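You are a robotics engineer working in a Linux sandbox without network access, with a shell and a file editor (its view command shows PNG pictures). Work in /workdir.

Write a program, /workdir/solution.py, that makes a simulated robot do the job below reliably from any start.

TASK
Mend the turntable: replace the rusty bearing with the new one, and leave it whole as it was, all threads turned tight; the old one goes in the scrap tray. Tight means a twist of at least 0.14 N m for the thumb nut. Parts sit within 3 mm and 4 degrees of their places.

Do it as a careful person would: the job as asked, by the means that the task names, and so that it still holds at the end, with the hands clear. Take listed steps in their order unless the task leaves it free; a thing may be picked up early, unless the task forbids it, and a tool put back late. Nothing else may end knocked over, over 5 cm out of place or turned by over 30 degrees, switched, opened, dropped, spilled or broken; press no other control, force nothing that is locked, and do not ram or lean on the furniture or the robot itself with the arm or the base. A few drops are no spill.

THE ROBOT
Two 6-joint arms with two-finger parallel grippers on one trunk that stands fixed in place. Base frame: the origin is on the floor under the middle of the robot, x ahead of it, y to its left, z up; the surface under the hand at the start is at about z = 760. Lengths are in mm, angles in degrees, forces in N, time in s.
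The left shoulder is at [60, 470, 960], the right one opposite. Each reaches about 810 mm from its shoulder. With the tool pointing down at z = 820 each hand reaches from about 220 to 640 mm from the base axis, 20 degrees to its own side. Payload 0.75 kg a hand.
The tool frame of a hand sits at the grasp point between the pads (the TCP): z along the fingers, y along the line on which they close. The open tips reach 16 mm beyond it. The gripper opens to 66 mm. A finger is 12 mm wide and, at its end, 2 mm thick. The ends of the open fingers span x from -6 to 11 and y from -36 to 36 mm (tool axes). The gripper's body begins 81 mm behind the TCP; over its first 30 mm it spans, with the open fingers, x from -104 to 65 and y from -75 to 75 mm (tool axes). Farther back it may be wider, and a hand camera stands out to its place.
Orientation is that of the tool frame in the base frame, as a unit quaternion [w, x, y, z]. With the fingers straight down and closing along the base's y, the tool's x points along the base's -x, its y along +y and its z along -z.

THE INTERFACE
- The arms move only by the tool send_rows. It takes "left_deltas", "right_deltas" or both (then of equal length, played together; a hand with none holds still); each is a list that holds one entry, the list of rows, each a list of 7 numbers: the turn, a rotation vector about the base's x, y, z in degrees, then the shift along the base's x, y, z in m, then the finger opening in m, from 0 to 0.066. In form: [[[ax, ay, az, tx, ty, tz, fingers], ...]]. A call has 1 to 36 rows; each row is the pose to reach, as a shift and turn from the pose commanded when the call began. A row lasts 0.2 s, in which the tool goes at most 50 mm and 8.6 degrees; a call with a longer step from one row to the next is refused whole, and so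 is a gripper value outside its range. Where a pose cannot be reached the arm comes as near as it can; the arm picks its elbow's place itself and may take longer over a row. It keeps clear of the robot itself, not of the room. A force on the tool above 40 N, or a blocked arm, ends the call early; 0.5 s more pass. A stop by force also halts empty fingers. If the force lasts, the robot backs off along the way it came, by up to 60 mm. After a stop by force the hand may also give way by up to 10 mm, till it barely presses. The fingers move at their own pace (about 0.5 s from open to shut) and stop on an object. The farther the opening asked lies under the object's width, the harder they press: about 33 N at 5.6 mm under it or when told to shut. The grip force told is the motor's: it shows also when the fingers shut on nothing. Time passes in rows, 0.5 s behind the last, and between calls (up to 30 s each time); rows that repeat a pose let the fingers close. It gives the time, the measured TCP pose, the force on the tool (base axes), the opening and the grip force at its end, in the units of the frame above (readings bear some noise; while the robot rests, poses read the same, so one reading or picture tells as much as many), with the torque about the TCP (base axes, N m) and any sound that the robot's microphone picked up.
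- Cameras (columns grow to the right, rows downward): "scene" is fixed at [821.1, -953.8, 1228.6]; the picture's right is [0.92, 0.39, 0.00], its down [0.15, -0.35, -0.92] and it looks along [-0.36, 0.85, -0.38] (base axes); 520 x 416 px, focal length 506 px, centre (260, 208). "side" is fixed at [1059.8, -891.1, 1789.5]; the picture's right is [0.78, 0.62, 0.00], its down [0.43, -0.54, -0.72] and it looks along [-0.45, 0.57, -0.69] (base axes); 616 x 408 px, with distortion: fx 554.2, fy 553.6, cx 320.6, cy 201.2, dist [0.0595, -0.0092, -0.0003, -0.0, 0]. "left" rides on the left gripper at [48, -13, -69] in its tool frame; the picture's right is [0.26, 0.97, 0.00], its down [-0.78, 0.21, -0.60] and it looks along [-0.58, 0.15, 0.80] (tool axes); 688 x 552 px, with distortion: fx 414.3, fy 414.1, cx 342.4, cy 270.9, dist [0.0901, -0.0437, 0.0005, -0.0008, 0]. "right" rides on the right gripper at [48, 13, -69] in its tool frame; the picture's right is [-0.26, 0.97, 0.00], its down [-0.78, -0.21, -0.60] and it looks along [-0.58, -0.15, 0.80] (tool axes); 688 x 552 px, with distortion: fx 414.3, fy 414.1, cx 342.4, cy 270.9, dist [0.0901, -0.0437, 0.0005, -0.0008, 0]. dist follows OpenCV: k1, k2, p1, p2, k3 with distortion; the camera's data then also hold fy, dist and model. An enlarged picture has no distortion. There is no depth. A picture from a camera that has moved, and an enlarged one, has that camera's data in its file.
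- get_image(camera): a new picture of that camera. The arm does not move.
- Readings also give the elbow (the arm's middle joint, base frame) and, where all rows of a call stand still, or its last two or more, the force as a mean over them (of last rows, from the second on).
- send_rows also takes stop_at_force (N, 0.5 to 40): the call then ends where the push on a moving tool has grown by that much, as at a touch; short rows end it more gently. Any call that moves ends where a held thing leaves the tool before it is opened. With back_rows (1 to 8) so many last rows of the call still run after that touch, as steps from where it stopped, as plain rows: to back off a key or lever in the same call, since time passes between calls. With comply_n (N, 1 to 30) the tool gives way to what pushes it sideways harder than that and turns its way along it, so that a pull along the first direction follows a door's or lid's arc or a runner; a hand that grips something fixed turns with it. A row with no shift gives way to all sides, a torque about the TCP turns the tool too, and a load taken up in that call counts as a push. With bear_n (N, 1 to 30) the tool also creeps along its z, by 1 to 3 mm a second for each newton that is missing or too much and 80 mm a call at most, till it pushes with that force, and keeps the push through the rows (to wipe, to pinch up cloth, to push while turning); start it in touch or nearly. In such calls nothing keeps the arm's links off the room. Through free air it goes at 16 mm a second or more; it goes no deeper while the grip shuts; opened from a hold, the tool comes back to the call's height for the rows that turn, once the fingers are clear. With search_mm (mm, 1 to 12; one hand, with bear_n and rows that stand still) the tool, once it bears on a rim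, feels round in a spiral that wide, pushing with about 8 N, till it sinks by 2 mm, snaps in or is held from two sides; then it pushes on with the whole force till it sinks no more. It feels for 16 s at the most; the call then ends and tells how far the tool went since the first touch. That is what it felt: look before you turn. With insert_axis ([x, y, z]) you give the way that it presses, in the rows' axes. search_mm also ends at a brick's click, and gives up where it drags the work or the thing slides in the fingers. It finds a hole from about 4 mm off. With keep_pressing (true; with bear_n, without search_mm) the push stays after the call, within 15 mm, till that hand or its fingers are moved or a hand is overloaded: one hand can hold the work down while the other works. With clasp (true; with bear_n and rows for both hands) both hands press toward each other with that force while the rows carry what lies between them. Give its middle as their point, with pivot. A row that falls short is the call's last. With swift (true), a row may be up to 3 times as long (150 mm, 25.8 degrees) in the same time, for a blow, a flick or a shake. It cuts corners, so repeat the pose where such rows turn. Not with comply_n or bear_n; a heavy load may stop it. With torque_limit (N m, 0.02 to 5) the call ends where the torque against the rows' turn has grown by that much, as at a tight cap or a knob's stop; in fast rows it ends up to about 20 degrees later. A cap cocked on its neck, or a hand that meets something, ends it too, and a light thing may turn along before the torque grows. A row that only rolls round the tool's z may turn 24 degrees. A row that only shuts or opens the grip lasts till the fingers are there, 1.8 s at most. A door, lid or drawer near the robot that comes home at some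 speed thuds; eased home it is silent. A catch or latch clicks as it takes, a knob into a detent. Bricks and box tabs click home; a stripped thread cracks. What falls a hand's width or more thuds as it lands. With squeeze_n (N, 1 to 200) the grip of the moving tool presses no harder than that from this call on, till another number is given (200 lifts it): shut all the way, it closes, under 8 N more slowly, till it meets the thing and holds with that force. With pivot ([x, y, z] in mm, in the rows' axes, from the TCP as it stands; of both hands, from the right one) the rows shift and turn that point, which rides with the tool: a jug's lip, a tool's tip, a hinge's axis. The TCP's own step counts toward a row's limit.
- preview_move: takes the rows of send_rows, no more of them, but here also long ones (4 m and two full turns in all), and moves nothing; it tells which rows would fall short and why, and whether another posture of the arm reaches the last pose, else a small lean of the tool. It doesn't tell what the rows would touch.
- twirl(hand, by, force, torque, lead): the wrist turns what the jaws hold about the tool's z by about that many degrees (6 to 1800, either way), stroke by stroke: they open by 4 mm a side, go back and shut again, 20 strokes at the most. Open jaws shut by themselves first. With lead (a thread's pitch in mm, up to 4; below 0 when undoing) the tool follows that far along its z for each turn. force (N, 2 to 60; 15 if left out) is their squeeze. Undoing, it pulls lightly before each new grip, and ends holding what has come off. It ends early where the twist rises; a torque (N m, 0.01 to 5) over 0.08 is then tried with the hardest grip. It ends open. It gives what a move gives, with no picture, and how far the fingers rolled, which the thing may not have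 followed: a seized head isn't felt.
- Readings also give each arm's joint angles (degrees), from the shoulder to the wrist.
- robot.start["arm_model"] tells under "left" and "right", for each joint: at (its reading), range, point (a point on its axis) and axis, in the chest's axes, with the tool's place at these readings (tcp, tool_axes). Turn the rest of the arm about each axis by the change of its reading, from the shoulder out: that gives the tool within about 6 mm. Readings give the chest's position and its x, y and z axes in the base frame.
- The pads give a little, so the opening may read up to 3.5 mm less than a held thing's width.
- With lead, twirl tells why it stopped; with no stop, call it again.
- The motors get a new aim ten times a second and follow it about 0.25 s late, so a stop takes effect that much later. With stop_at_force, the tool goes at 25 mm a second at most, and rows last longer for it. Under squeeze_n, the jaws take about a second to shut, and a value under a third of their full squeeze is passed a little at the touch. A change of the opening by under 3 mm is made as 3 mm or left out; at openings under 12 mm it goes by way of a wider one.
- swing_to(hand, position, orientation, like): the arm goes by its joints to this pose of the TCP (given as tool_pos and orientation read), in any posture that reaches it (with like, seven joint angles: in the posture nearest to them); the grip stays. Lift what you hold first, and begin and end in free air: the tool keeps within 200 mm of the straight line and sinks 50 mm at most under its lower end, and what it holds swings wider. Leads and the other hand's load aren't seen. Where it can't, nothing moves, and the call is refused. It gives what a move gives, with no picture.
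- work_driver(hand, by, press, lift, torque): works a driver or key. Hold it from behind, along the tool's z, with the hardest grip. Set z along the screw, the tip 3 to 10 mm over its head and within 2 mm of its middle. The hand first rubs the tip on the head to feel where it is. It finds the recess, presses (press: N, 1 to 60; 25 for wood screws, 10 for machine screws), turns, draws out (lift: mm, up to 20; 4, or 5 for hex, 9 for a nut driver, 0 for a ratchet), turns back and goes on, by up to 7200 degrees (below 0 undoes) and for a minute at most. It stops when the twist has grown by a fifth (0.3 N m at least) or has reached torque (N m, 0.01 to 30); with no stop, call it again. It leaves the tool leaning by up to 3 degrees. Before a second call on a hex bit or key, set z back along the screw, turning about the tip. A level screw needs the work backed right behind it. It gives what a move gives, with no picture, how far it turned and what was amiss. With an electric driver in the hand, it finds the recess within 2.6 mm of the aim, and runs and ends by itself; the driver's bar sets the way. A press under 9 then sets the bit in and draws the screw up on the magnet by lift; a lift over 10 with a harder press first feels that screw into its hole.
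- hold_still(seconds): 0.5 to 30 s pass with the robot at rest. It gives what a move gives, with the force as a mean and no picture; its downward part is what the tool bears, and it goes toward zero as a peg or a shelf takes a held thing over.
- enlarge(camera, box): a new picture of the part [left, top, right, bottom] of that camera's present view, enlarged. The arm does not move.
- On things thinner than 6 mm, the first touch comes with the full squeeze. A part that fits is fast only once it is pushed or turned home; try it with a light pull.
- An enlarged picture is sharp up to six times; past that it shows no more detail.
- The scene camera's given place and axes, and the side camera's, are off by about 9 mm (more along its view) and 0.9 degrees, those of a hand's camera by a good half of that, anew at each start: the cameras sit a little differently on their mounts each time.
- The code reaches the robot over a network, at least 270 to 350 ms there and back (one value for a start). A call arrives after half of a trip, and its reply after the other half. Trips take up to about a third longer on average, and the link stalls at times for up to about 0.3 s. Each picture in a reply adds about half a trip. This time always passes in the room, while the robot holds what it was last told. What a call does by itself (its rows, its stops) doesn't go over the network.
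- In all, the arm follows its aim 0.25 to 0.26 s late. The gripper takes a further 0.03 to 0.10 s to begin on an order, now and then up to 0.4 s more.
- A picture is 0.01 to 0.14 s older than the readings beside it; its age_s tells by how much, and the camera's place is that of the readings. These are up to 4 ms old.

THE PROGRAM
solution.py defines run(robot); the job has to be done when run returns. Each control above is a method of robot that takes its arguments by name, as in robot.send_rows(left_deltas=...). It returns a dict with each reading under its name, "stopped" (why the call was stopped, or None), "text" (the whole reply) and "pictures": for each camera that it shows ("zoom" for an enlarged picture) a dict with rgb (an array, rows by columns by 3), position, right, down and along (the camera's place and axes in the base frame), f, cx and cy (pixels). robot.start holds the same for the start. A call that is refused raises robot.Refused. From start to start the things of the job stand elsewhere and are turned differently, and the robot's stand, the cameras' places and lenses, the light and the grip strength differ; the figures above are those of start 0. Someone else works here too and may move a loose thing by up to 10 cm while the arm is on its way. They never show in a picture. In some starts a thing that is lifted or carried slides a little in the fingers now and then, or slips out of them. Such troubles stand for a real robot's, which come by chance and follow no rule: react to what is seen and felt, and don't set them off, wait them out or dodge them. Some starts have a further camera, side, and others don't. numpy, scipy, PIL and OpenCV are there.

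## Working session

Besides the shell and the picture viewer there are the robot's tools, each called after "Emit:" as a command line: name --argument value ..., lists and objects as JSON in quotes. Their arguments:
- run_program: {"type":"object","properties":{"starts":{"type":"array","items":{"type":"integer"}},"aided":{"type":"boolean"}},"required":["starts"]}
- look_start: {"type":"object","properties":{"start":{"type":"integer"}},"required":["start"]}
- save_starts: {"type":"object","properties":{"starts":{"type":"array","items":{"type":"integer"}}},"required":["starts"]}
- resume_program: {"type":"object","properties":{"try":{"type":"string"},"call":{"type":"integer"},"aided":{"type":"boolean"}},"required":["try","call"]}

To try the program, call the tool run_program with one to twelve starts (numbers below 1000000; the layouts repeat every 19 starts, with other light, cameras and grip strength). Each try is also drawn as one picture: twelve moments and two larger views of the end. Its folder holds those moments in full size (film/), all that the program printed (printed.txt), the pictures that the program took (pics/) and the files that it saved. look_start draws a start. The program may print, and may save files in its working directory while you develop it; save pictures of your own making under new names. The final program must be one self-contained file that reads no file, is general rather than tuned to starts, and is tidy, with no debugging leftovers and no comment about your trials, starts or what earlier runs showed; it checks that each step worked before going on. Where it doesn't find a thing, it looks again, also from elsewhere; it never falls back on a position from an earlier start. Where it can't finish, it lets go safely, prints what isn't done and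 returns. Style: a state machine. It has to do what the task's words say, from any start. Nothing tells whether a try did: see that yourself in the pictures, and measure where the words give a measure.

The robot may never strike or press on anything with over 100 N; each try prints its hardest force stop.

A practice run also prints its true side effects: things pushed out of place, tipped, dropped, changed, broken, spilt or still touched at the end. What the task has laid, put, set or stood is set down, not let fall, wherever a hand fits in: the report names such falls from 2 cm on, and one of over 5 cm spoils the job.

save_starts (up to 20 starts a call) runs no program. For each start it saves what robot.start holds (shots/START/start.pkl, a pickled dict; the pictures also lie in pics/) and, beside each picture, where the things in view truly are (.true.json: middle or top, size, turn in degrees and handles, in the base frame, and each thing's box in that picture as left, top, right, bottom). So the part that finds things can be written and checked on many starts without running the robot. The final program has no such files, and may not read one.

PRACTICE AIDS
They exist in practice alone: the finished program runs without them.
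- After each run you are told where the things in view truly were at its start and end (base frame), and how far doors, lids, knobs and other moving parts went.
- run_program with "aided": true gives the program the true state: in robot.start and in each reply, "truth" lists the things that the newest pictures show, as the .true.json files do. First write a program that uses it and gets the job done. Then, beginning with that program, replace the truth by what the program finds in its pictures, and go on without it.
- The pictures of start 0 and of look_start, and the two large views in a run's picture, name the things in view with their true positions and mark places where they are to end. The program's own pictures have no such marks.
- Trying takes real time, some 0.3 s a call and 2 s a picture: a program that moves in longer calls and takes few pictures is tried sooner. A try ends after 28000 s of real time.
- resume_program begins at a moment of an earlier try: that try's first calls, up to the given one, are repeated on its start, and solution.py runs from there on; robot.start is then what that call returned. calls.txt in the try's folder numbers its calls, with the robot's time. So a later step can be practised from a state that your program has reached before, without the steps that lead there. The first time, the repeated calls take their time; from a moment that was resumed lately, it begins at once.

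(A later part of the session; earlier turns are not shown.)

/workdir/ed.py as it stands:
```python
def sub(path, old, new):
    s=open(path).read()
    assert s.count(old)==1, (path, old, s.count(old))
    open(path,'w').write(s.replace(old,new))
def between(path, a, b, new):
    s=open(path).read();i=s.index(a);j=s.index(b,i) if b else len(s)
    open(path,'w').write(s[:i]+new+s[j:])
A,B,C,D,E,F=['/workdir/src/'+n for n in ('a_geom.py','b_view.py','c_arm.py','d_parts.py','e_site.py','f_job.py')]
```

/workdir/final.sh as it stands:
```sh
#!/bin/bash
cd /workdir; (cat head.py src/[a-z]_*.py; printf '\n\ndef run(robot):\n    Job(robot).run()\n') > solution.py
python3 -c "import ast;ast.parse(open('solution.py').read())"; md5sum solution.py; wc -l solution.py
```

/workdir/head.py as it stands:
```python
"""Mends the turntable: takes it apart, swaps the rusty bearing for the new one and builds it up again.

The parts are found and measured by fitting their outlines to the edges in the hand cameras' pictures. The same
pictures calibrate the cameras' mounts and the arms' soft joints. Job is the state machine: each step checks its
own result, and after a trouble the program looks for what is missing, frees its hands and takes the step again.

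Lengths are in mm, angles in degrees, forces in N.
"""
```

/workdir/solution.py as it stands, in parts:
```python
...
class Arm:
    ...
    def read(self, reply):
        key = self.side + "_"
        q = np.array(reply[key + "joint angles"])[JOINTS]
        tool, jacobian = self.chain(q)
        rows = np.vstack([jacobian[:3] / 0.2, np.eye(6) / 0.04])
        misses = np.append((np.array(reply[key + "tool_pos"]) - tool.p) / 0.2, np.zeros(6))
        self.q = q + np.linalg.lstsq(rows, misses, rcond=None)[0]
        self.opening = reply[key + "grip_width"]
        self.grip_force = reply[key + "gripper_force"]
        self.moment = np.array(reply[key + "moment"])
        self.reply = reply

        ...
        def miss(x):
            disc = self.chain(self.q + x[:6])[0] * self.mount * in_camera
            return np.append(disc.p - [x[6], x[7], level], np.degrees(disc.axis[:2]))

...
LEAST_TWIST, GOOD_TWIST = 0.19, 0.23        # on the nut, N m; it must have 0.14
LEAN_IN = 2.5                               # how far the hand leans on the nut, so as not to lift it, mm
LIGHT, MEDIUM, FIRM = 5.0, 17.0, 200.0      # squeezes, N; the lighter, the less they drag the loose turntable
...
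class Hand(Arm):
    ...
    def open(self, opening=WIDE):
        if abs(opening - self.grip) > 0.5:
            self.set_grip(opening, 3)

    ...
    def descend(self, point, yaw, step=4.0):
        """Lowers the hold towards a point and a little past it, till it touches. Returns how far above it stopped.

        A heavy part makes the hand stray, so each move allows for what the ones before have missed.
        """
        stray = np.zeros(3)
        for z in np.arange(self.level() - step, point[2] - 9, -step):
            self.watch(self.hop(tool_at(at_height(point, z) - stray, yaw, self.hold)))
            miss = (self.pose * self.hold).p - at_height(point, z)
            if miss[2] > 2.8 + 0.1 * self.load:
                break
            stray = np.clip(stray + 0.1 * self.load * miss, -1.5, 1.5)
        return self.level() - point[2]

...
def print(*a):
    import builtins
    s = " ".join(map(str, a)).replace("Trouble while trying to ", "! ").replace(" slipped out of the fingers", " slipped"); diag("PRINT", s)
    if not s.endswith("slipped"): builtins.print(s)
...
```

```bash
cd /workdir && cat > /tmp/p4.py <<'EOF'
from ed import *
sub(C,'''        self.moment = np.array(reply[key + "moment"])
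''','''        self.push = reply[key + "contact_force"][2]
        self.moment = np.array(reply[key + "moment"])
''')
sub(E,"if miss[2] > 2.8 + 0.1 * self.load:","if miss[2] > 2.8 + 0.1 * self.load or self.push > TOUCH:")
sub(E,'''LEAN_IN = 2.5 ''','''TOUCH = 15.0                                # a push that is more than the joints' friction, N
LEAN_IN = 2.5 ''')
EOF
PYTHONPATH=. python3 /tmp/p4.py && ./final.sh && awk 'length>120' solution.py; grep -n -i -E "truth|open\(.*['\"]|pickle|start [0-9]|run [0-9]|debug|todo|print\(" solution.py; cp solution.py tmp/final_058.py; rm -rf tmp/src_058; cp -r src tmp/src_058; sed -n '/^class Site/,/def set_board/p;/def levels/,/def note/p;/def turn_over(self, part, yaw)/,/def lay_down/p' solution.py
```

```text
0d606d3acd2699be59129f062367bd38  solution.py
1716 solution.py
1690:            print("Trouble while trying to %s: %s" % (self.state.value, trouble))
1700:                    print("Trouble while letting go: %s" % trouble)
1702:        print("Not done: %s." % "; ".join(step.value for step in steps[steps.index(self.state):-1]))
1708:                print("The turntable is mended, with a twist of %.2f N m on its thumb nut." % self.twist)
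class Site:
    """The places of all things but the one that is held.

    stack lists what is on the spindle, from the foot up. missing things have to be looked for, and fallen ones lie
    where they slipped out of the fingers.
    """

    def __init__(self):
        self.board = None
        self.places = {}
        self.stack = [FOOT, OLD, PLATE, NUT, BAT]
        self.missing, self.fallen = set(), set()
        self.nut_upside_down = False

    def set_board(self, board):
    def levels(self, part, point):
        """The heights at which the top of a part may be that has gone missing near a point."""
        levels = [BOARD_TOP + part.height]
        if gap(point, self.places[FOOT].p) < FOOT.radius + 40:
            levels = [*np.arange(BOARD_TOP + part.seat, self.seat(NUT)[2] + part.height, 20), *levels]
        if part is BAT:
            return levels + [self.rails()[2]]
        return levels + [self.places[under].p[2] + under.rims[0][1] + part.height for under in (PLATE, BAT)
                         if part in self.fallen and under is not part
                         and gap(point, self.places[under].p) < under.radius + 70]

    def note(self, part, pose):
    def turn_over(self, part, yaw):
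        """Turns a small part upside down: tips it onto its edge, takes a new grip and tips it once more."""
        self.reach_round(part, yaw, TIPPING[0])
        base = at_height(self.site.places[part].p, BOARD_TOP)
        self.site.missing.add(part)
        cos, sin, _ = heading(TIPPING[-1] - TIPPING[0])
        for wide, high in ((part.radius, part.height / 2), (part.height / 2, part.radius)):
            first, last = [Pose([2.9, 0, TIP - high / 4], pointing_down(0, lean).T) for lean in TIPPING[[0, -1]]]
            self.travel(tool_at(base + (high + 3) * UP, yaw, first))
            self.settle(tool_at(base + high * UP, yaw, first), 1.0)
            self.shut(part)
            self.rise(20)
            self.hold, rest = last, base + (wide * sin + high * cos) * UP
            self.travel(tool_at(rest + 14 * UP, yaw, last))
            self.settle(tool_at(rest + 7 * UP, yaw, last), 1.5)
            self.descend(rest, yaw)
            base = at_height((self.pose * last).p, BOARD_TOP) - (high + wide * cos - high * sin) * heading(yaw)
            self.let_go(part.grip.opening)
            self.site.places[part] = Pose(base + part.height * UP)
            self.rise(30)
        self.look_at(self.site.places[part].p, 150)
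        self.must_sight(part)

    def lay_down(self):
```

Emit:
run_program --starts '[132]'

```text
start 132: the program ran to its end; ended at 777 s after 546 calls; force stops 0; side effects: none; picture: runs/058_start132/film.png
truly, at the start (base frame, mm): turntable foot middle [388.0, 111.0, 824.0], turned -68.0 degrees; new bearing middle [362.0, -85.0, 776.0], turned 141.0 degrees; turntable plate middle [388.0, 111.0, 843.0], turned -68.0 degrees; wooden bat middle [388.0, 111.0, 867.0], turned -68.0 degrees; thumb nut middle [388.0, 111.0, 872.0], turned -68.0 degrees; rusty bearing middle [388.0, 111.0, 816.0], turned -68.0 degrees; whirler scrap top [482.0, -65.0, 774.0], turned -88.0 degrees; scrap tray middle [482.0, -65.0, 783.0], turned -88.0 degrees; repair board middle [413.0, 158.0, 778.0], turned -88.0 degrees; turntable leaflet middle [386.0, -430.0, 893.0], turned -87.0 degrees; phone middle [659.0, 383.0, 765.0], turned -126.0 degrees; braided cord middle [683.0, -260.0, 766.0]
truly, at the end (base frame, mm): turntable foot middle [388.0, 110.0, 824.0], turned -68.0 degrees; new bearing middle [388.0, 110.0, 816.0], turned 141.0 degrees; turntable plate middle [388.0, 110.0, 843.0], turned -68.0 degrees; wooden bat middle [388.0, 110.0, 867.0], turned -70.0 degrees; thumb nut middle [388.0, 110.0, 872.0], turned -64.0 degrees; rusty bearing middle [480.0, -64.0, 780.0], turned -71.0 degrees; whirler scrap top [483.0, -64.0, 774.0], turned -88.0 degrees; turntable leaflet middle [386.0, -430.0, 893.0], turned -87.0 degrees; repair board middle [413.0, 158.0, 778.0], turned -88.0 degrees
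The turntable is mended, with a twist of 0.26 N m on its thumb nut.
```

```bash
cd /workdir; md5sum solution.py tmp/final_058.py
```

```text
0d606d3acd2699be59129f062367bd38  solution.py
0d606d3acd2699be59129f062367bd38  tmp/final_058.py
```

Emit:
run_program --starts '[133,134,135,136,137,138,139,140,141,142,143,144]'

```text
start 133: the program ran to its end; ended at 792 s after 546 calls; force stops 0; side effects: none; picture: runs/059_start133/film.png
truly, at the start (base frame, mm): turntable foot middle [419.0, 77.0, 824.0], turned -111.0 degrees; new bearing middle [366.0, -64.0, 776.0], turned -105.0 degrees; turntable plate middle [419.0, 77.0, 843.0], turned -111.0 degrees; wooden bat middle [419.0, 77.0, 867.0], turned -111.0 degrees; thumb nut middle [419.0, 77.0, 872.0], turned -111.0 degrees; rusty bearing middle [419.0, 77.0, 816.0], turned -111.0 degrees; whirler scrap top [462.0, -90.0, 774.0], turned -92.0 degrees; repair board middle [410.0, 136.0, 778.0], turned -92.0 degrees; scrap tray middle [462.0, -90.0, 783.0], turned -92.0 degrees; turntable leaflet middle [379.0, -419.0, 893.0], turned -88.0 degrees; phone middle [659.0, 383.0, 765.0], turned -126.0 degrees; painted plate middle [699.0, 83.0, 771.0], turned -90.0 degrees
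truly, at the end (base frame, mm): turntable foot middle [420.0, 75.0, 824.0], turned -111.0 degrees; new bearing middle [420.0, 75.0, 816.0], turned -135.0 degrees; turntable plate middle [420.0, 75.0, 843.0], turned -112.0 degrees; wooden bat middle [420.0, 75.0, 867.0], turned -112.0 degrees; thumb nut middle [420.0, 75.0, 872.0], turned -98.0 degrees; rusty bearing middle [461.0, -90.0, 780.0], turned 175.0 degrees; whirler scrap top [464.0, -90.0, 774.0], turned -92.0 degrees; turntable leaflet middle [379.0, -419.0, 893.0], turned -88.0 degrees; repair board middle [410.0, 136.0, 778.0], turned -92.0 degrees
Trouble while trying to put the rusty bearing in the scrap tray: the rusty bearing is not where it was
The turntable is mended, with a twist of 0.24 N m on its thumb nut.

start 134: the program ran to its end; ended at 787 s after 554 calls; force stops 0; side effects: none; picture: runs/059_start134/film.png
truly, at the start (base frame, mm): turntable foot middle [386.0, 135.0, 824.0], turned -58.0 degrees; new bearing middle [362.0, -49.0, 776.0], turned 17.0 degrees; turntable plate middle [386.0, 135.0, 843.0], turned -58.0 degrees; wooden bat middle [386.0, 135.0, 867.0], turned -58.0 degrees; thumb nut middle [386.0, 135.0, 872.0], turned -58.0 degrees; rusty bearing middle [386.0, 135.0, 816.0], turned -58.0 degrees; whirler scrap top [466.0, -79.0, 774.0], turned -89.0 degrees; scrap tray middle [466.0, -79.0, 783.0], turned -89.0 degrees; repair board middle [404.0, 145.0, 778.0], turned -89.0 degrees; turntable leaflet middle [357.0, -445.0, 893.0], turned -90.0 degrees; painted plate middle [699.0, 82.0, 771.0], turned -90.0 degrees
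truly, at the end (base frame, mm): turntable foot middle [386.0, 135.0, 824.0], turned -58.0 degrees; new bearing middle [386.0, 134.0, 816.0], turned 0.0 degrees; turntable plate middle [386.0, 134.0, 843.0], turned -61.0 degrees; wooden bat middle [386.0, 134.0, 867.0], turned -59.0 degrees; thumb nut middle [386.0, 135.0, 872.0], turned -37.0 degrees; rusty bearing middle [465.0, -79.0, 780.0], turned -119.0 degrees; whirler scrap top [467.0, -79.0, 774.0], turned -89.0 degrees; turntable leaflet middle [357.0, -445.0, 893.0], turned -90.0 degrees; repair board middle [404.0, 145.0, 778.0], turned -89.0 degrees
Trouble while trying to put the rusty bearing in the scrap tray: the rusty bearing is not where it was
The turntable is mended, with a twist of 0.26 N m on its thumb nut.

start 135: the program ran to its end; ended at 802 s after 587 calls; force stops 0; side effects: none; picture: runs/059_start135/film.png
truly, at the start (base frame, mm): turntable foot middle [398.0, 103.0, 824.0], turned -113.0 degrees; new bearing middle [371.0, -119.0, 776.0], turned 93.0 degrees; turntable plate middle [398.0, 103.0, 843.0], turned -113.0 degrees; wooden bat middle [398.0, 103.0, 867.0], turned -113.0 degrees; thumb nut middle [398.0, 103.0, 872.0], turned -113.0 degrees; rusty bearing middle [398.0, 103.0, 816.0], turned -113.0 degrees; whirler scrap top [464.0, -155.0, 774.0], turned -92.0 degrees; scrap tray middle [464.0, -155.0, 783.0], turned -92.0 degrees; repair board middle [413.0, 72.0, 778.0], turned -92.0 degrees; turntable leaflet middle [391.0, -484.0, 893.0], turned -87.0 degrees; phone middle [659.0, 283.0, 765.0], turned -126.0 degrees; painted plate middle [699.0, -18.0, 771.0], turned -90.0 degrees
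truly, at the end (base frame, mm): turntable foot middle [398.0, 103.0, 824.0], turned -113.0 degrees; new bearing middle [398.0, 103.0, 816.0], turned 98.0 degrees; turntable plate middle [398.0, 102.0, 843.0], turned -113.0 degrees; wooden bat middle [398.0, 102.0, 867.0], turned -112.0 degrees; thumb nut middle [398.0, 103.0, 872.0], turned -83.0 degrees; rusty bearing middle [466.0, -155.0, 780.0], turned -114.0 degrees; whirler scrap top [464.0, -155.0, 774.0], turned -92.0 degrees; turntable leaflet middle [391.0, -484.0, 893.0], turned -87.0 degrees; scrap tray middle [464.0, -155.0, 783.0], turned -92.0 degrees; repair board middle [413.0, 72.0, 778.0], turned -92.0 degrees
Trouble while trying to take the thumb nut off: the thumb nut slipped out of the fingers
Trouble while trying to fit the new bearing: the new bearing is not where it was
The turntable is mended, with a twist of 0.30 N m on its thumb nut.

start 136: the program ran to its end; ended at 834 s after 562 calls; force stops 0; side effects: none; picture: runs/059_start136/film.png
truly, at the start (base frame, mm): turntable foot middle [356.0, 59.0, 824.0], turned -69.0 degrees; new bearing middle [314.0, -217.0, 776.0], turned -10.0 degrees; turntable plate middle [356.0, 59.0, 843.0], turned -69.0 degrees; wooden bat middle [356.0, 59.0, 867.0], turned -69.0 degrees; thumb nut middle [356.0, 59.0, 872.0], turned -69.0 degrees; rusty bearing middle [356.0, 59.0, 816.0], turned -69.0 degrees; whirler scrap top [412.0, -198.0, 774.0], turned -91.0 degrees; repair board middle [354.0, 28.0, 778.0], turned -91.0 degrees; scrap tray middle [412.0, -198.0, 783.0], turned -91.0 degrees; phone middle [609.0, 233.0, 765.0], turned -126.0 degrees
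truly, at the end (base frame, mm): turntable foot middle [356.0, 59.0, 824.0], turned -69.0 degrees; new bearing middle [356.0, 59.0, 816.0], turned -26.0 degrees; turntable plate middle [355.0, 59.0, 843.0], turned -76.0 degrees; wooden bat middle [356.0, 58.0, 867.0], turned -70.0 degrees; thumb nut middle [356.0, 59.0, 872.0], turned -71.0 degrees; rusty bearing middle [413.0, -198.0, 780.0], turned -54.0 degrees; whirler scrap top [413.0, -197.0, 774.0], turned -91.0 degrees; turntable leaflet middle [351.0, -530.0, 893.0], turned -93.0 degrees; scrap tray middle [413.0, -197.0, 783.0], turned -91.0 degrees; repair board middle [354.0, 28.0, 778.0], turned -91.0 degrees
The turntable is mended, with a twist of 0.25 N m on its thumb nut.

start 137: the program ran to its end; ended at 700 s after 489 calls; force stops 0; side effects: none; picture: runs/059_start137/film.png
truly, at the start (base frame, mm): turntable foot middle [310.0, 62.0, 824.0], turned -96.0 degrees; new bearing middle [445.0, 38.0, 776.0], turned -150.0 degrees; turntable plate middle [310.0, 62.0, 843.0], turned -96.0 degrees; wooden bat middle [310.0, 62.0, 867.0], turned -96.0 degrees; thumb nut middle [310.0, 62.0, 872.0], turned -96.0 degrees; rusty bearing middle [310.0, 62.0, 816.0], turned -96.0 degrees; whirler scrap top [330.0, -118.0, 774.0], turned 1.0 degrees; scrap tray middle [330.0, -118.0, 783.0], turned 1.0 degrees; repair board middle [364.0, 123.0, 778.0], turned -92.0 degrees; phone middle [609.0, 333.0, 765.0], turned -126.0 degrees; turntable leaflet middle [317.0, -464.0, 893.0], turned -90.0 degrees; painted plate middle [649.0, 32.0, 771.0], turned -90.0 degrees; braided cord middle [633.0, -310.0, 766.0]
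truly, at the end (base frame, mm): turntable foot middle [311.0, 62.0, 824.0], turned -96.0 degrees; new bearing middle [310.0, 62.0, 816.0], turned -151.0 degrees; turntable plate middle [311.0, 62.0, 843.0], turned -98.0 degrees; wooden bat middle [311.0, 61.0, 867.0], turned -96.0 degrees; thumb nut middle [311.0, 62.0, 872.0], turned -87.0 degrees; rusty bearing middle [327.0, -121.0, 780.0], turned -97.0 degrees; whirler scrap top [330.0, -118.0, 774.0], turned 1.0 degrees; turntable leaflet middle [317.0, -464.0, 893.0], turned -90.0 degrees; scrap tray middle [330.0, -118.0, 783.0], turned 1.0 degrees; repair board middle [364.0, 122.0, 778.0], turned -92.0 degrees
The turntable is mended, with a twist of 0.26 N m on its thumb nut.

start 138: the program ran to its end; ended at 761 s after 549 calls; force stops 0; side effects: none; picture: runs/059_start138/film.png
truly, at the start (base frame, mm): turntable foot middle [336.0, 39.0, 824.0], turned -147.0 degrees; new bearing middle [330.0, -101.0, 776.0], turned 15.0 degrees; turntable plate middle [336.0, 39.0, 843.0], turned -147.0 degrees; wooden bat middle [336.0, 39.0, 867.0], turned -147.0 degrees; thumb nut middle [336.0, 39.0, 872.0], turned -147.0 degrees; rusty bearing middle [336.0, 39.0, 816.0], turned -147.0 degrees; whirler scrap top [414.0, -170.0, 774.0], turned -92.0 degrees; scrap tray middle [414.0, -170.0, 783.0], turned -92.0 degrees; repair board middle [360.0, 57.0, 778.0], turned -92.0 degrees; painted plate middle [649.0, -18.0, 771.0], turned -90.0 degrees; phone middle [609.0, 283.0, 765.0], turned -126.0 degrees
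truly, at the end (base frame, mm): turntable foot middle [336.0, 39.0, 824.0], turned -147.0 degrees; new bearing middle [336.0, 38.0, 816.0], turned 18.0 degrees; turntable plate middle [336.0, 38.0, 843.0], turned -147.0 degrees; wooden bat middle [336.0, 38.0, 867.0], turned -148.0 degrees; thumb nut middle [336.0, 39.0, 872.0], turned -112.0 degrees; rusty bearing middle [413.0, -170.0, 780.0], turned -132.0 degrees; whirler scrap top [415.0, -170.0, 774.0], turned -92.0 degrees; scrap tray middle [415.0, -170.0, 783.0], turned -92.0 degrees; turntable leaflet middle [352.0, -547.0, 893.0], turned -88.0 degrees; repair board middle [360.0, 57.0, 778.0], turned -92.0 degrees
Trouble while trying to take the plate off: the plate slipped out of the fingers
The turntable is mended, with a twist of 0.26 N m on its thumb nut.

start 139: the program ran to its end; ended at 803 s after 548 calls; force stops 0; side effects: none; picture: runs/059_start139/film.png
truly, at the start (base frame, mm): turntable foot middle [434.0, 106.0, 824.0], turned -99.0 degrees; new bearing middle [339.0, -79.0, 776.0], turned 154.0 degrees; turntable plate middle [434.0, 106.0, 843.0], turned -99.0 degrees; wooden bat middle [434.0, 106.0, 867.0], turned -99.0 degrees; thumb nut middle [434.0, 106.0, 872.0], turned -99.0 degrees; rusty bearing middle [434.0, 106.0, 816.0], turned -99.0 degrees; whirler scrap top [478.0, -68.0, 774.0], turned 94.0 degrees; repair board middle [410.0, 36.0, 778.0], turned -93.0 degrees; scrap tray middle [478.0, -68.0, 783.0], turned 94.0 degrees
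truly, at the end (base frame, mm): turntable foot middle [433.0, 107.0, 824.0], turned -100.0 degrees; new bearing middle [434.0, 106.0, 816.0], turned 169.0 degrees; turntable plate middle [433.0, 106.0, 843.0], turned -96.0 degrees; wooden bat middle [434.0, 107.0, 867.0], turned -100.0 degrees; thumb nut middle [433.0, 107.0, 872.0], turned -106.0 degrees; rusty bearing middle [479.0, -64.0, 780.0], turned -99.0 degrees; whirler scrap top [478.0, -68.0, 774.0], turned 94.0 degrees; turntable leaflet middle [375.0, -510.0, 893.0], turned -92.0 degrees
The turntable is mended, with a twist of 0.24 N m on its thumb nut.

start 140: the program ran to its end; ended at 813 s after 571 calls; force stops 0; side effects: none; picture: runs/059_start140/film.png
truly, at the start (base frame, mm): turntable foot middle [372.0, 39.0, 824.0], turned -84.0 degrees; new bearing middle [494.0, -50.0, 776.0], turned -99.0 degrees; turntable plate middle [372.0, 39.0, 843.0], turned -84.0 degrees; wooden bat middle [372.0, 39.0, 867.0], turned -84.0 degrees; thumb nut middle [372.0, 39.0, 872.0], turned -84.0 degrees; rusty bearing middle [372.0, 39.0, 816.0], turned -84.0 degrees; whirler scrap top [476.0, -158.0, 774.0], turned -90.0 degrees; repair board middle [418.0, 68.0, 778.0], turned -90.0 degrees; scrap tray middle [476.0, -158.0, 783.0], turned -90.0 degrees
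truly, at the end (base frame, mm): turntable foot middle [373.0, 39.0, 824.0], turned -84.0 degrees; new bearing middle [373.0, 38.0, 816.0], turned -131.0 degrees; turntable plate middle [372.0, 38.0, 843.0], turned -88.0 degrees; wooden bat middle [373.0, 37.0, 867.0], turned -84.0 degrees; thumb nut middle [373.0, 39.0, 872.0], turned -49.0 degrees; rusty bearing middle [475.0, -157.0, 780.0], turned -68.0 degrees; whirler scrap top [476.0, -158.0, 774.0], turned -91.0 degrees; turntable leaflet middle [385.0, -535.0, 893.0], turned -87.0 degrees
The turntable is mended, with a twist of 0.25 N m on its thumb nut.

start 141: the program ran to its end; ended at 843 s after 577 calls; force stops 0; side effects: none; picture: runs/059_start141/film.png
truly, at the start (base frame, mm): turntable foot middle [434.0, 73.0, 824.0], turned -108.0 degrees; new bearing middle [374.0, -150.0, 776.0], turned -100.0 degrees; turntable plate middle [434.0, 73.0, 843.0], turned -108.0 degrees; wooden bat middle [434.0, 73.0, 867.0], turned -108.0 degrees; thumb nut middle [434.0, 73.0, 872.0], turned -108.0 degrees; rusty bearing middle [434.0, 73.0, 816.0], turned -108.0 degrees; whirler scrap top [462.0, -177.0, 774.0], turned -90.0 degrees; scrap tray middle [462.0, -177.0, 783.0], turned -90.0 degrees; repair board middle [401.0, 47.0, 778.0], turned -90.0 degrees
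truly, at the end (base frame, mm): turntable foot middle [433.0, 73.0, 824.0], turned -109.0 degrees; new bearing middle [433.0, 73.0, 816.0], turned -88.0 degrees; turntable plate middle [433.0, 73.0, 843.0], turned -110.0 degrees; wooden bat middle [433.0, 72.0, 867.0], turned -109.0 degrees; thumb nut middle [433.0, 73.0, 872.0], turned -94.0 degrees; rusty bearing middle [461.0, -176.0, 780.0], turned -106.0 degrees; whirler scrap top [463.0, -177.0, 774.0], turned -90.0 degrees; turntable leaflet middle [374.0, -554.0, 893.0], turned -89.0 degrees; scrap tray middle [463.0, -177.0, 783.0], turned -90.0 degrees
The turntable is mended, with a twist of 0.24 N m on its thumb nut.

start 142: the program ran to its end; ended at 807 s after 544 calls; force stops 0; side effects: none; picture: runs/059_start142/film.png
truly, at the start (base frame, mm): turntable foot middle [367.0, 71.0, 824.0], turned -93.0 degrees; new bearing middle [352.0, -70.0, 776.0], turned -5.0 degrees; turntable plate middle [367.0, 71.0, 843.0], turned -93.0 degrees; wooden bat middle [367.0, 71.0, 867.0], turned -93.0 degrees; thumb nut middle [367.0, 71.0, 872.0], turned -93.0 degrees; rusty bearing middle [367.0, 71.0, 816.0], turned -93.0 degrees; whirler scrap top [465.0, -159.0, 774.0], turned -91.0 degrees; scrap tray middle [465.0, -159.0, 783.0], turned -91.0 degrees; repair board middle [409.0, 67.0, 778.0], turned -91.0 degrees
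truly, at the end (base frame, mm): turntable foot middle [366.0, 71.0, 824.0], turned -93.0 degrees; new bearing middle [366.0, 71.0, 816.0], turned -4.0 degrees; turntable plate middle [366.0, 71.0, 843.0], turned -92.0 degrees; wooden bat middle [367.0, 71.0, 867.0], turned -93.0 degrees; thumb nut middle [366.0, 71.0, 872.0], turned -72.0 degrees; rusty bearing middle [466.0, -160.0, 780.0], turned -87.0 degrees; whirler scrap top [465.0, -159.0, 774.0], turned -91.0 degrees; turntable leaflet middle [386.0, -528.0, 893.0], turned -95.0 degrees; repair board middle [409.0, 67.0, 778.0], turned -91.0 degrees; scrap tray middle [465.0, -159.0, 783.0], turned -91.0 degrees
The turntable is mended, with a twist of 0.23 N m on its thumb nut.

start 143: the program ran to its end; ended at 800 s after 568 calls; force stops 0; side effects: none; picture: runs/059_start143/film.png
truly, at the start (base frame, mm): turntable foot middle [374.0, 111.0, 824.0], turned -118.0 degrees; new bearing middle [341.0, -71.0, 776.0], turned 42.0 degrees; turntable plate middle [374.0, 111.0, 843.0], turned -118.0 degrees; wooden bat middle [374.0, 111.0, 867.0], turned -118.0 degrees; thumb nut middle [374.0, 111.0, 872.0], turned -118.0 degrees; rusty bearing middle [374.0, 111.0, 816.0], turned -118.0 degrees; whirler scrap top [473.0, -86.0, 774.0], turned -89.0 degrees; scrap tray middle [473.0, -86.0, 783.0], turned -89.0 degrees; repair board middle [409.0, 138.0, 778.0], turned -89.0 degrees; turntable leaflet middle [394.0, -446.0, 893.0], turned -89.0 degrees; braided cord middle [683.0, -260.0, 766.0]
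truly, at the end (base frame, mm): turntable foot middle [374.0, 110.0, 824.0], turned -118.0 degrees; new bearing middle [374.0, 110.0, 816.0], turned 45.0 degrees; turntable plate middle [374.0, 110.0, 843.0], turned -119.0 degrees; wooden bat middle [375.0, 110.0, 867.0], turned -122.0 degrees; thumb nut middle [374.0, 110.0, 872.0], turned 81.0 degrees; rusty bearing middle [469.0, -86.0, 780.0], turned -117.0 degrees; whirler scrap top [474.0, -85.0, 774.0], turned -89.0 degrees; turntable leaflet middle [394.0, -446.0, 893.0], turned -89.0 degrees; repair board middle [409.0, 138.0, 778.0], turned -89.0 degrees
Trouble while trying to take the bat off: the wooden bat slipped out of the fingers
Trouble while trying to put the plate back: the plate slipped out of the fingers
The turntable is mended, with a twist of 0.26 N m on its thumb nut.

start 144: the program ran to its end; ended at 760 s after 543 calls; force stops 0; side effects: none; picture: runs/059_start144/film.png
truly, at the start (base frame, mm): turntable foot middle [321.0, 14.0, 824.0], turned -53.0 degrees; new bearing middle [449.0, -39.0, 776.0], turned 47.0 degrees; turntable plate middle [321.0, 14.0, 843.0], turned -53.0 degrees; wooden bat middle [321.0, 14.0, 867.0], turned -53.0 degrees; thumb nut middle [321.0, 14.0, 872.0], turned -53.0 degrees; rusty bearing middle [321.0, 14.0, 816.0], turned -53.0 degrees; whirler scrap top [340.0, -159.0, 774.0], turned -21.0 degrees; scrap tray middle [340.0, -159.0, 783.0], turned -21.0 degrees; repair board middle [360.0, 27.0, 778.0], turned -91.0 degrees
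truly, at the end (base frame, mm): turntable foot middle [322.0, 13.0, 824.0], turned -53.0 degrees; new bearing middle [322.0, 12.0, 816.0], turned 62.0 degrees; turntable plate middle [322.0, 12.0, 843.0], turned -51.0 degrees; wooden bat middle [322.0, 12.0, 867.0], turned -53.0 degrees; thumb nut middle [322.0, 13.0, 872.0], turned -34.0 degrees; rusty bearing middle [338.0, -159.0, 780.0], turned -82.0 degrees; whirler scrap top [340.0, -159.0, 774.0], turned -21.0 degrees; scrap tray middle [340.0, -159.0, 783.0], turned -21.0 degrees; turntable leaflet middle [332.0, -560.0, 893.0], turned -90.0 degrees; repair board middle [360.0, 27.0, 778.0], turned -91.0 degrees
The turntable is mended, with a twist of 0.23 N m on its thumb nut.
```

```bash
cd /workdir && md5sum solution.py tmp/final_058.py && wc -l solution.py && python3 -c "import ast;ast.parse(open('solution.py').read());print('ok')" && ls runs | tail -15 && grep -nE "truth|open\(|imwrite|pickle|\.save\(|np\.load" solution.py
```

```text
0d606d3acd2699be59129f062367bd38  solution.py
0d606d3acd2699be59129f062367bd38  tmp/final_058.py
1716 solution.py
ok
057_start124
057_start131
058_start132
059_start133
059_start134
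059_start135
059_start136
059_start137
059_start138
059_start139
059_start140
059_start141
059_start142
059_start143
059_start144
1032:    def open(self, opening=WIDE):
1130:        self.open(self.site.opening_for(part, self.site.places[part].p))
1183:        self.open(opening)
1240:            self.open(min(self.opening + 8, WIDE))
1246:            self.open()
1252:        self.open()
1280:        self.open()
1293:        self.open(NUT.grip.opening)
1375:                hand.open(30)
1377:                hand.open()
```

View /workdir/runs/059_start143/film.png

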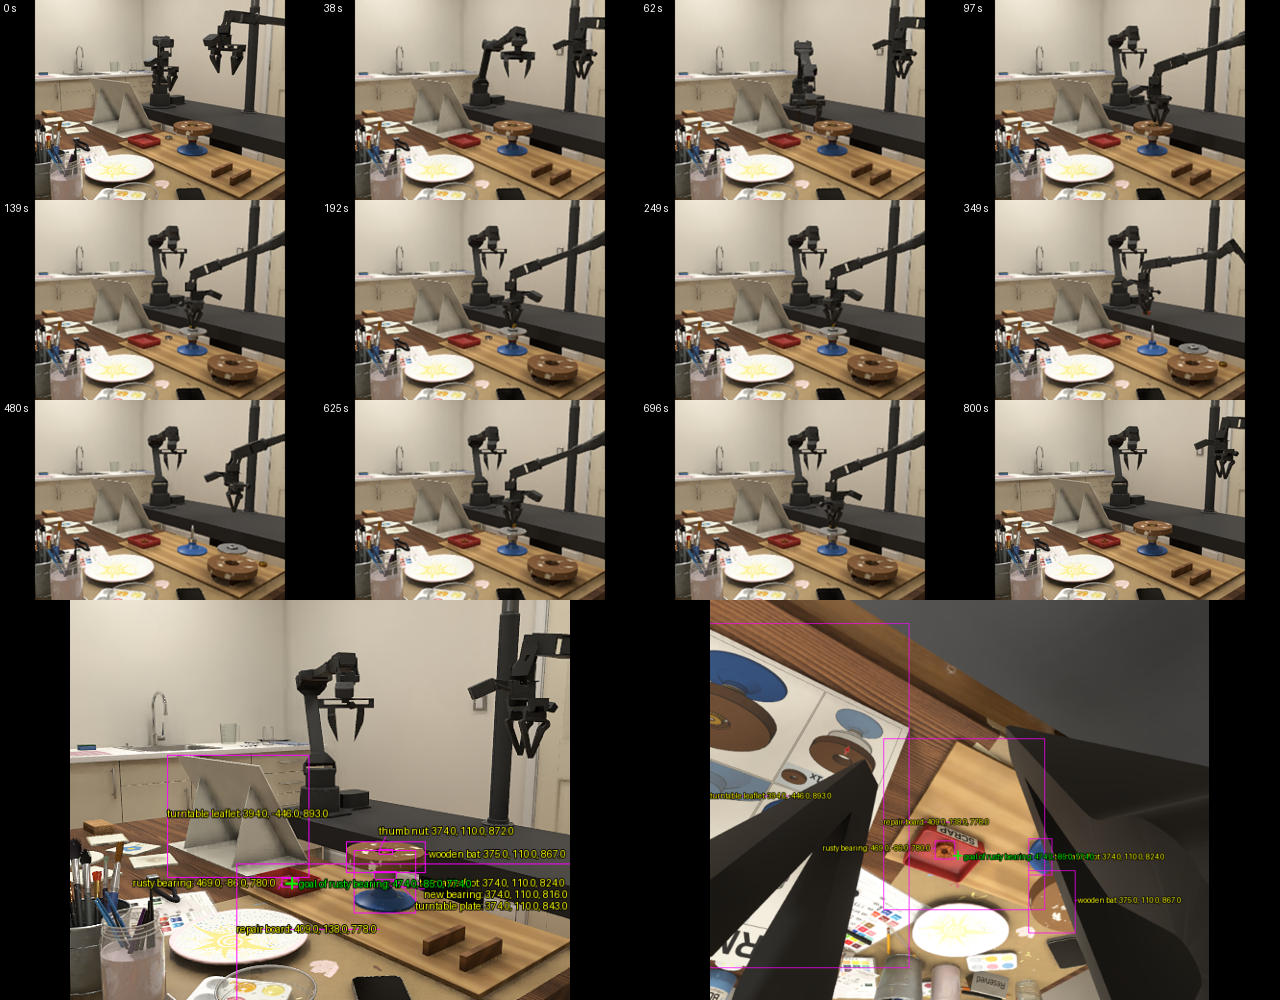

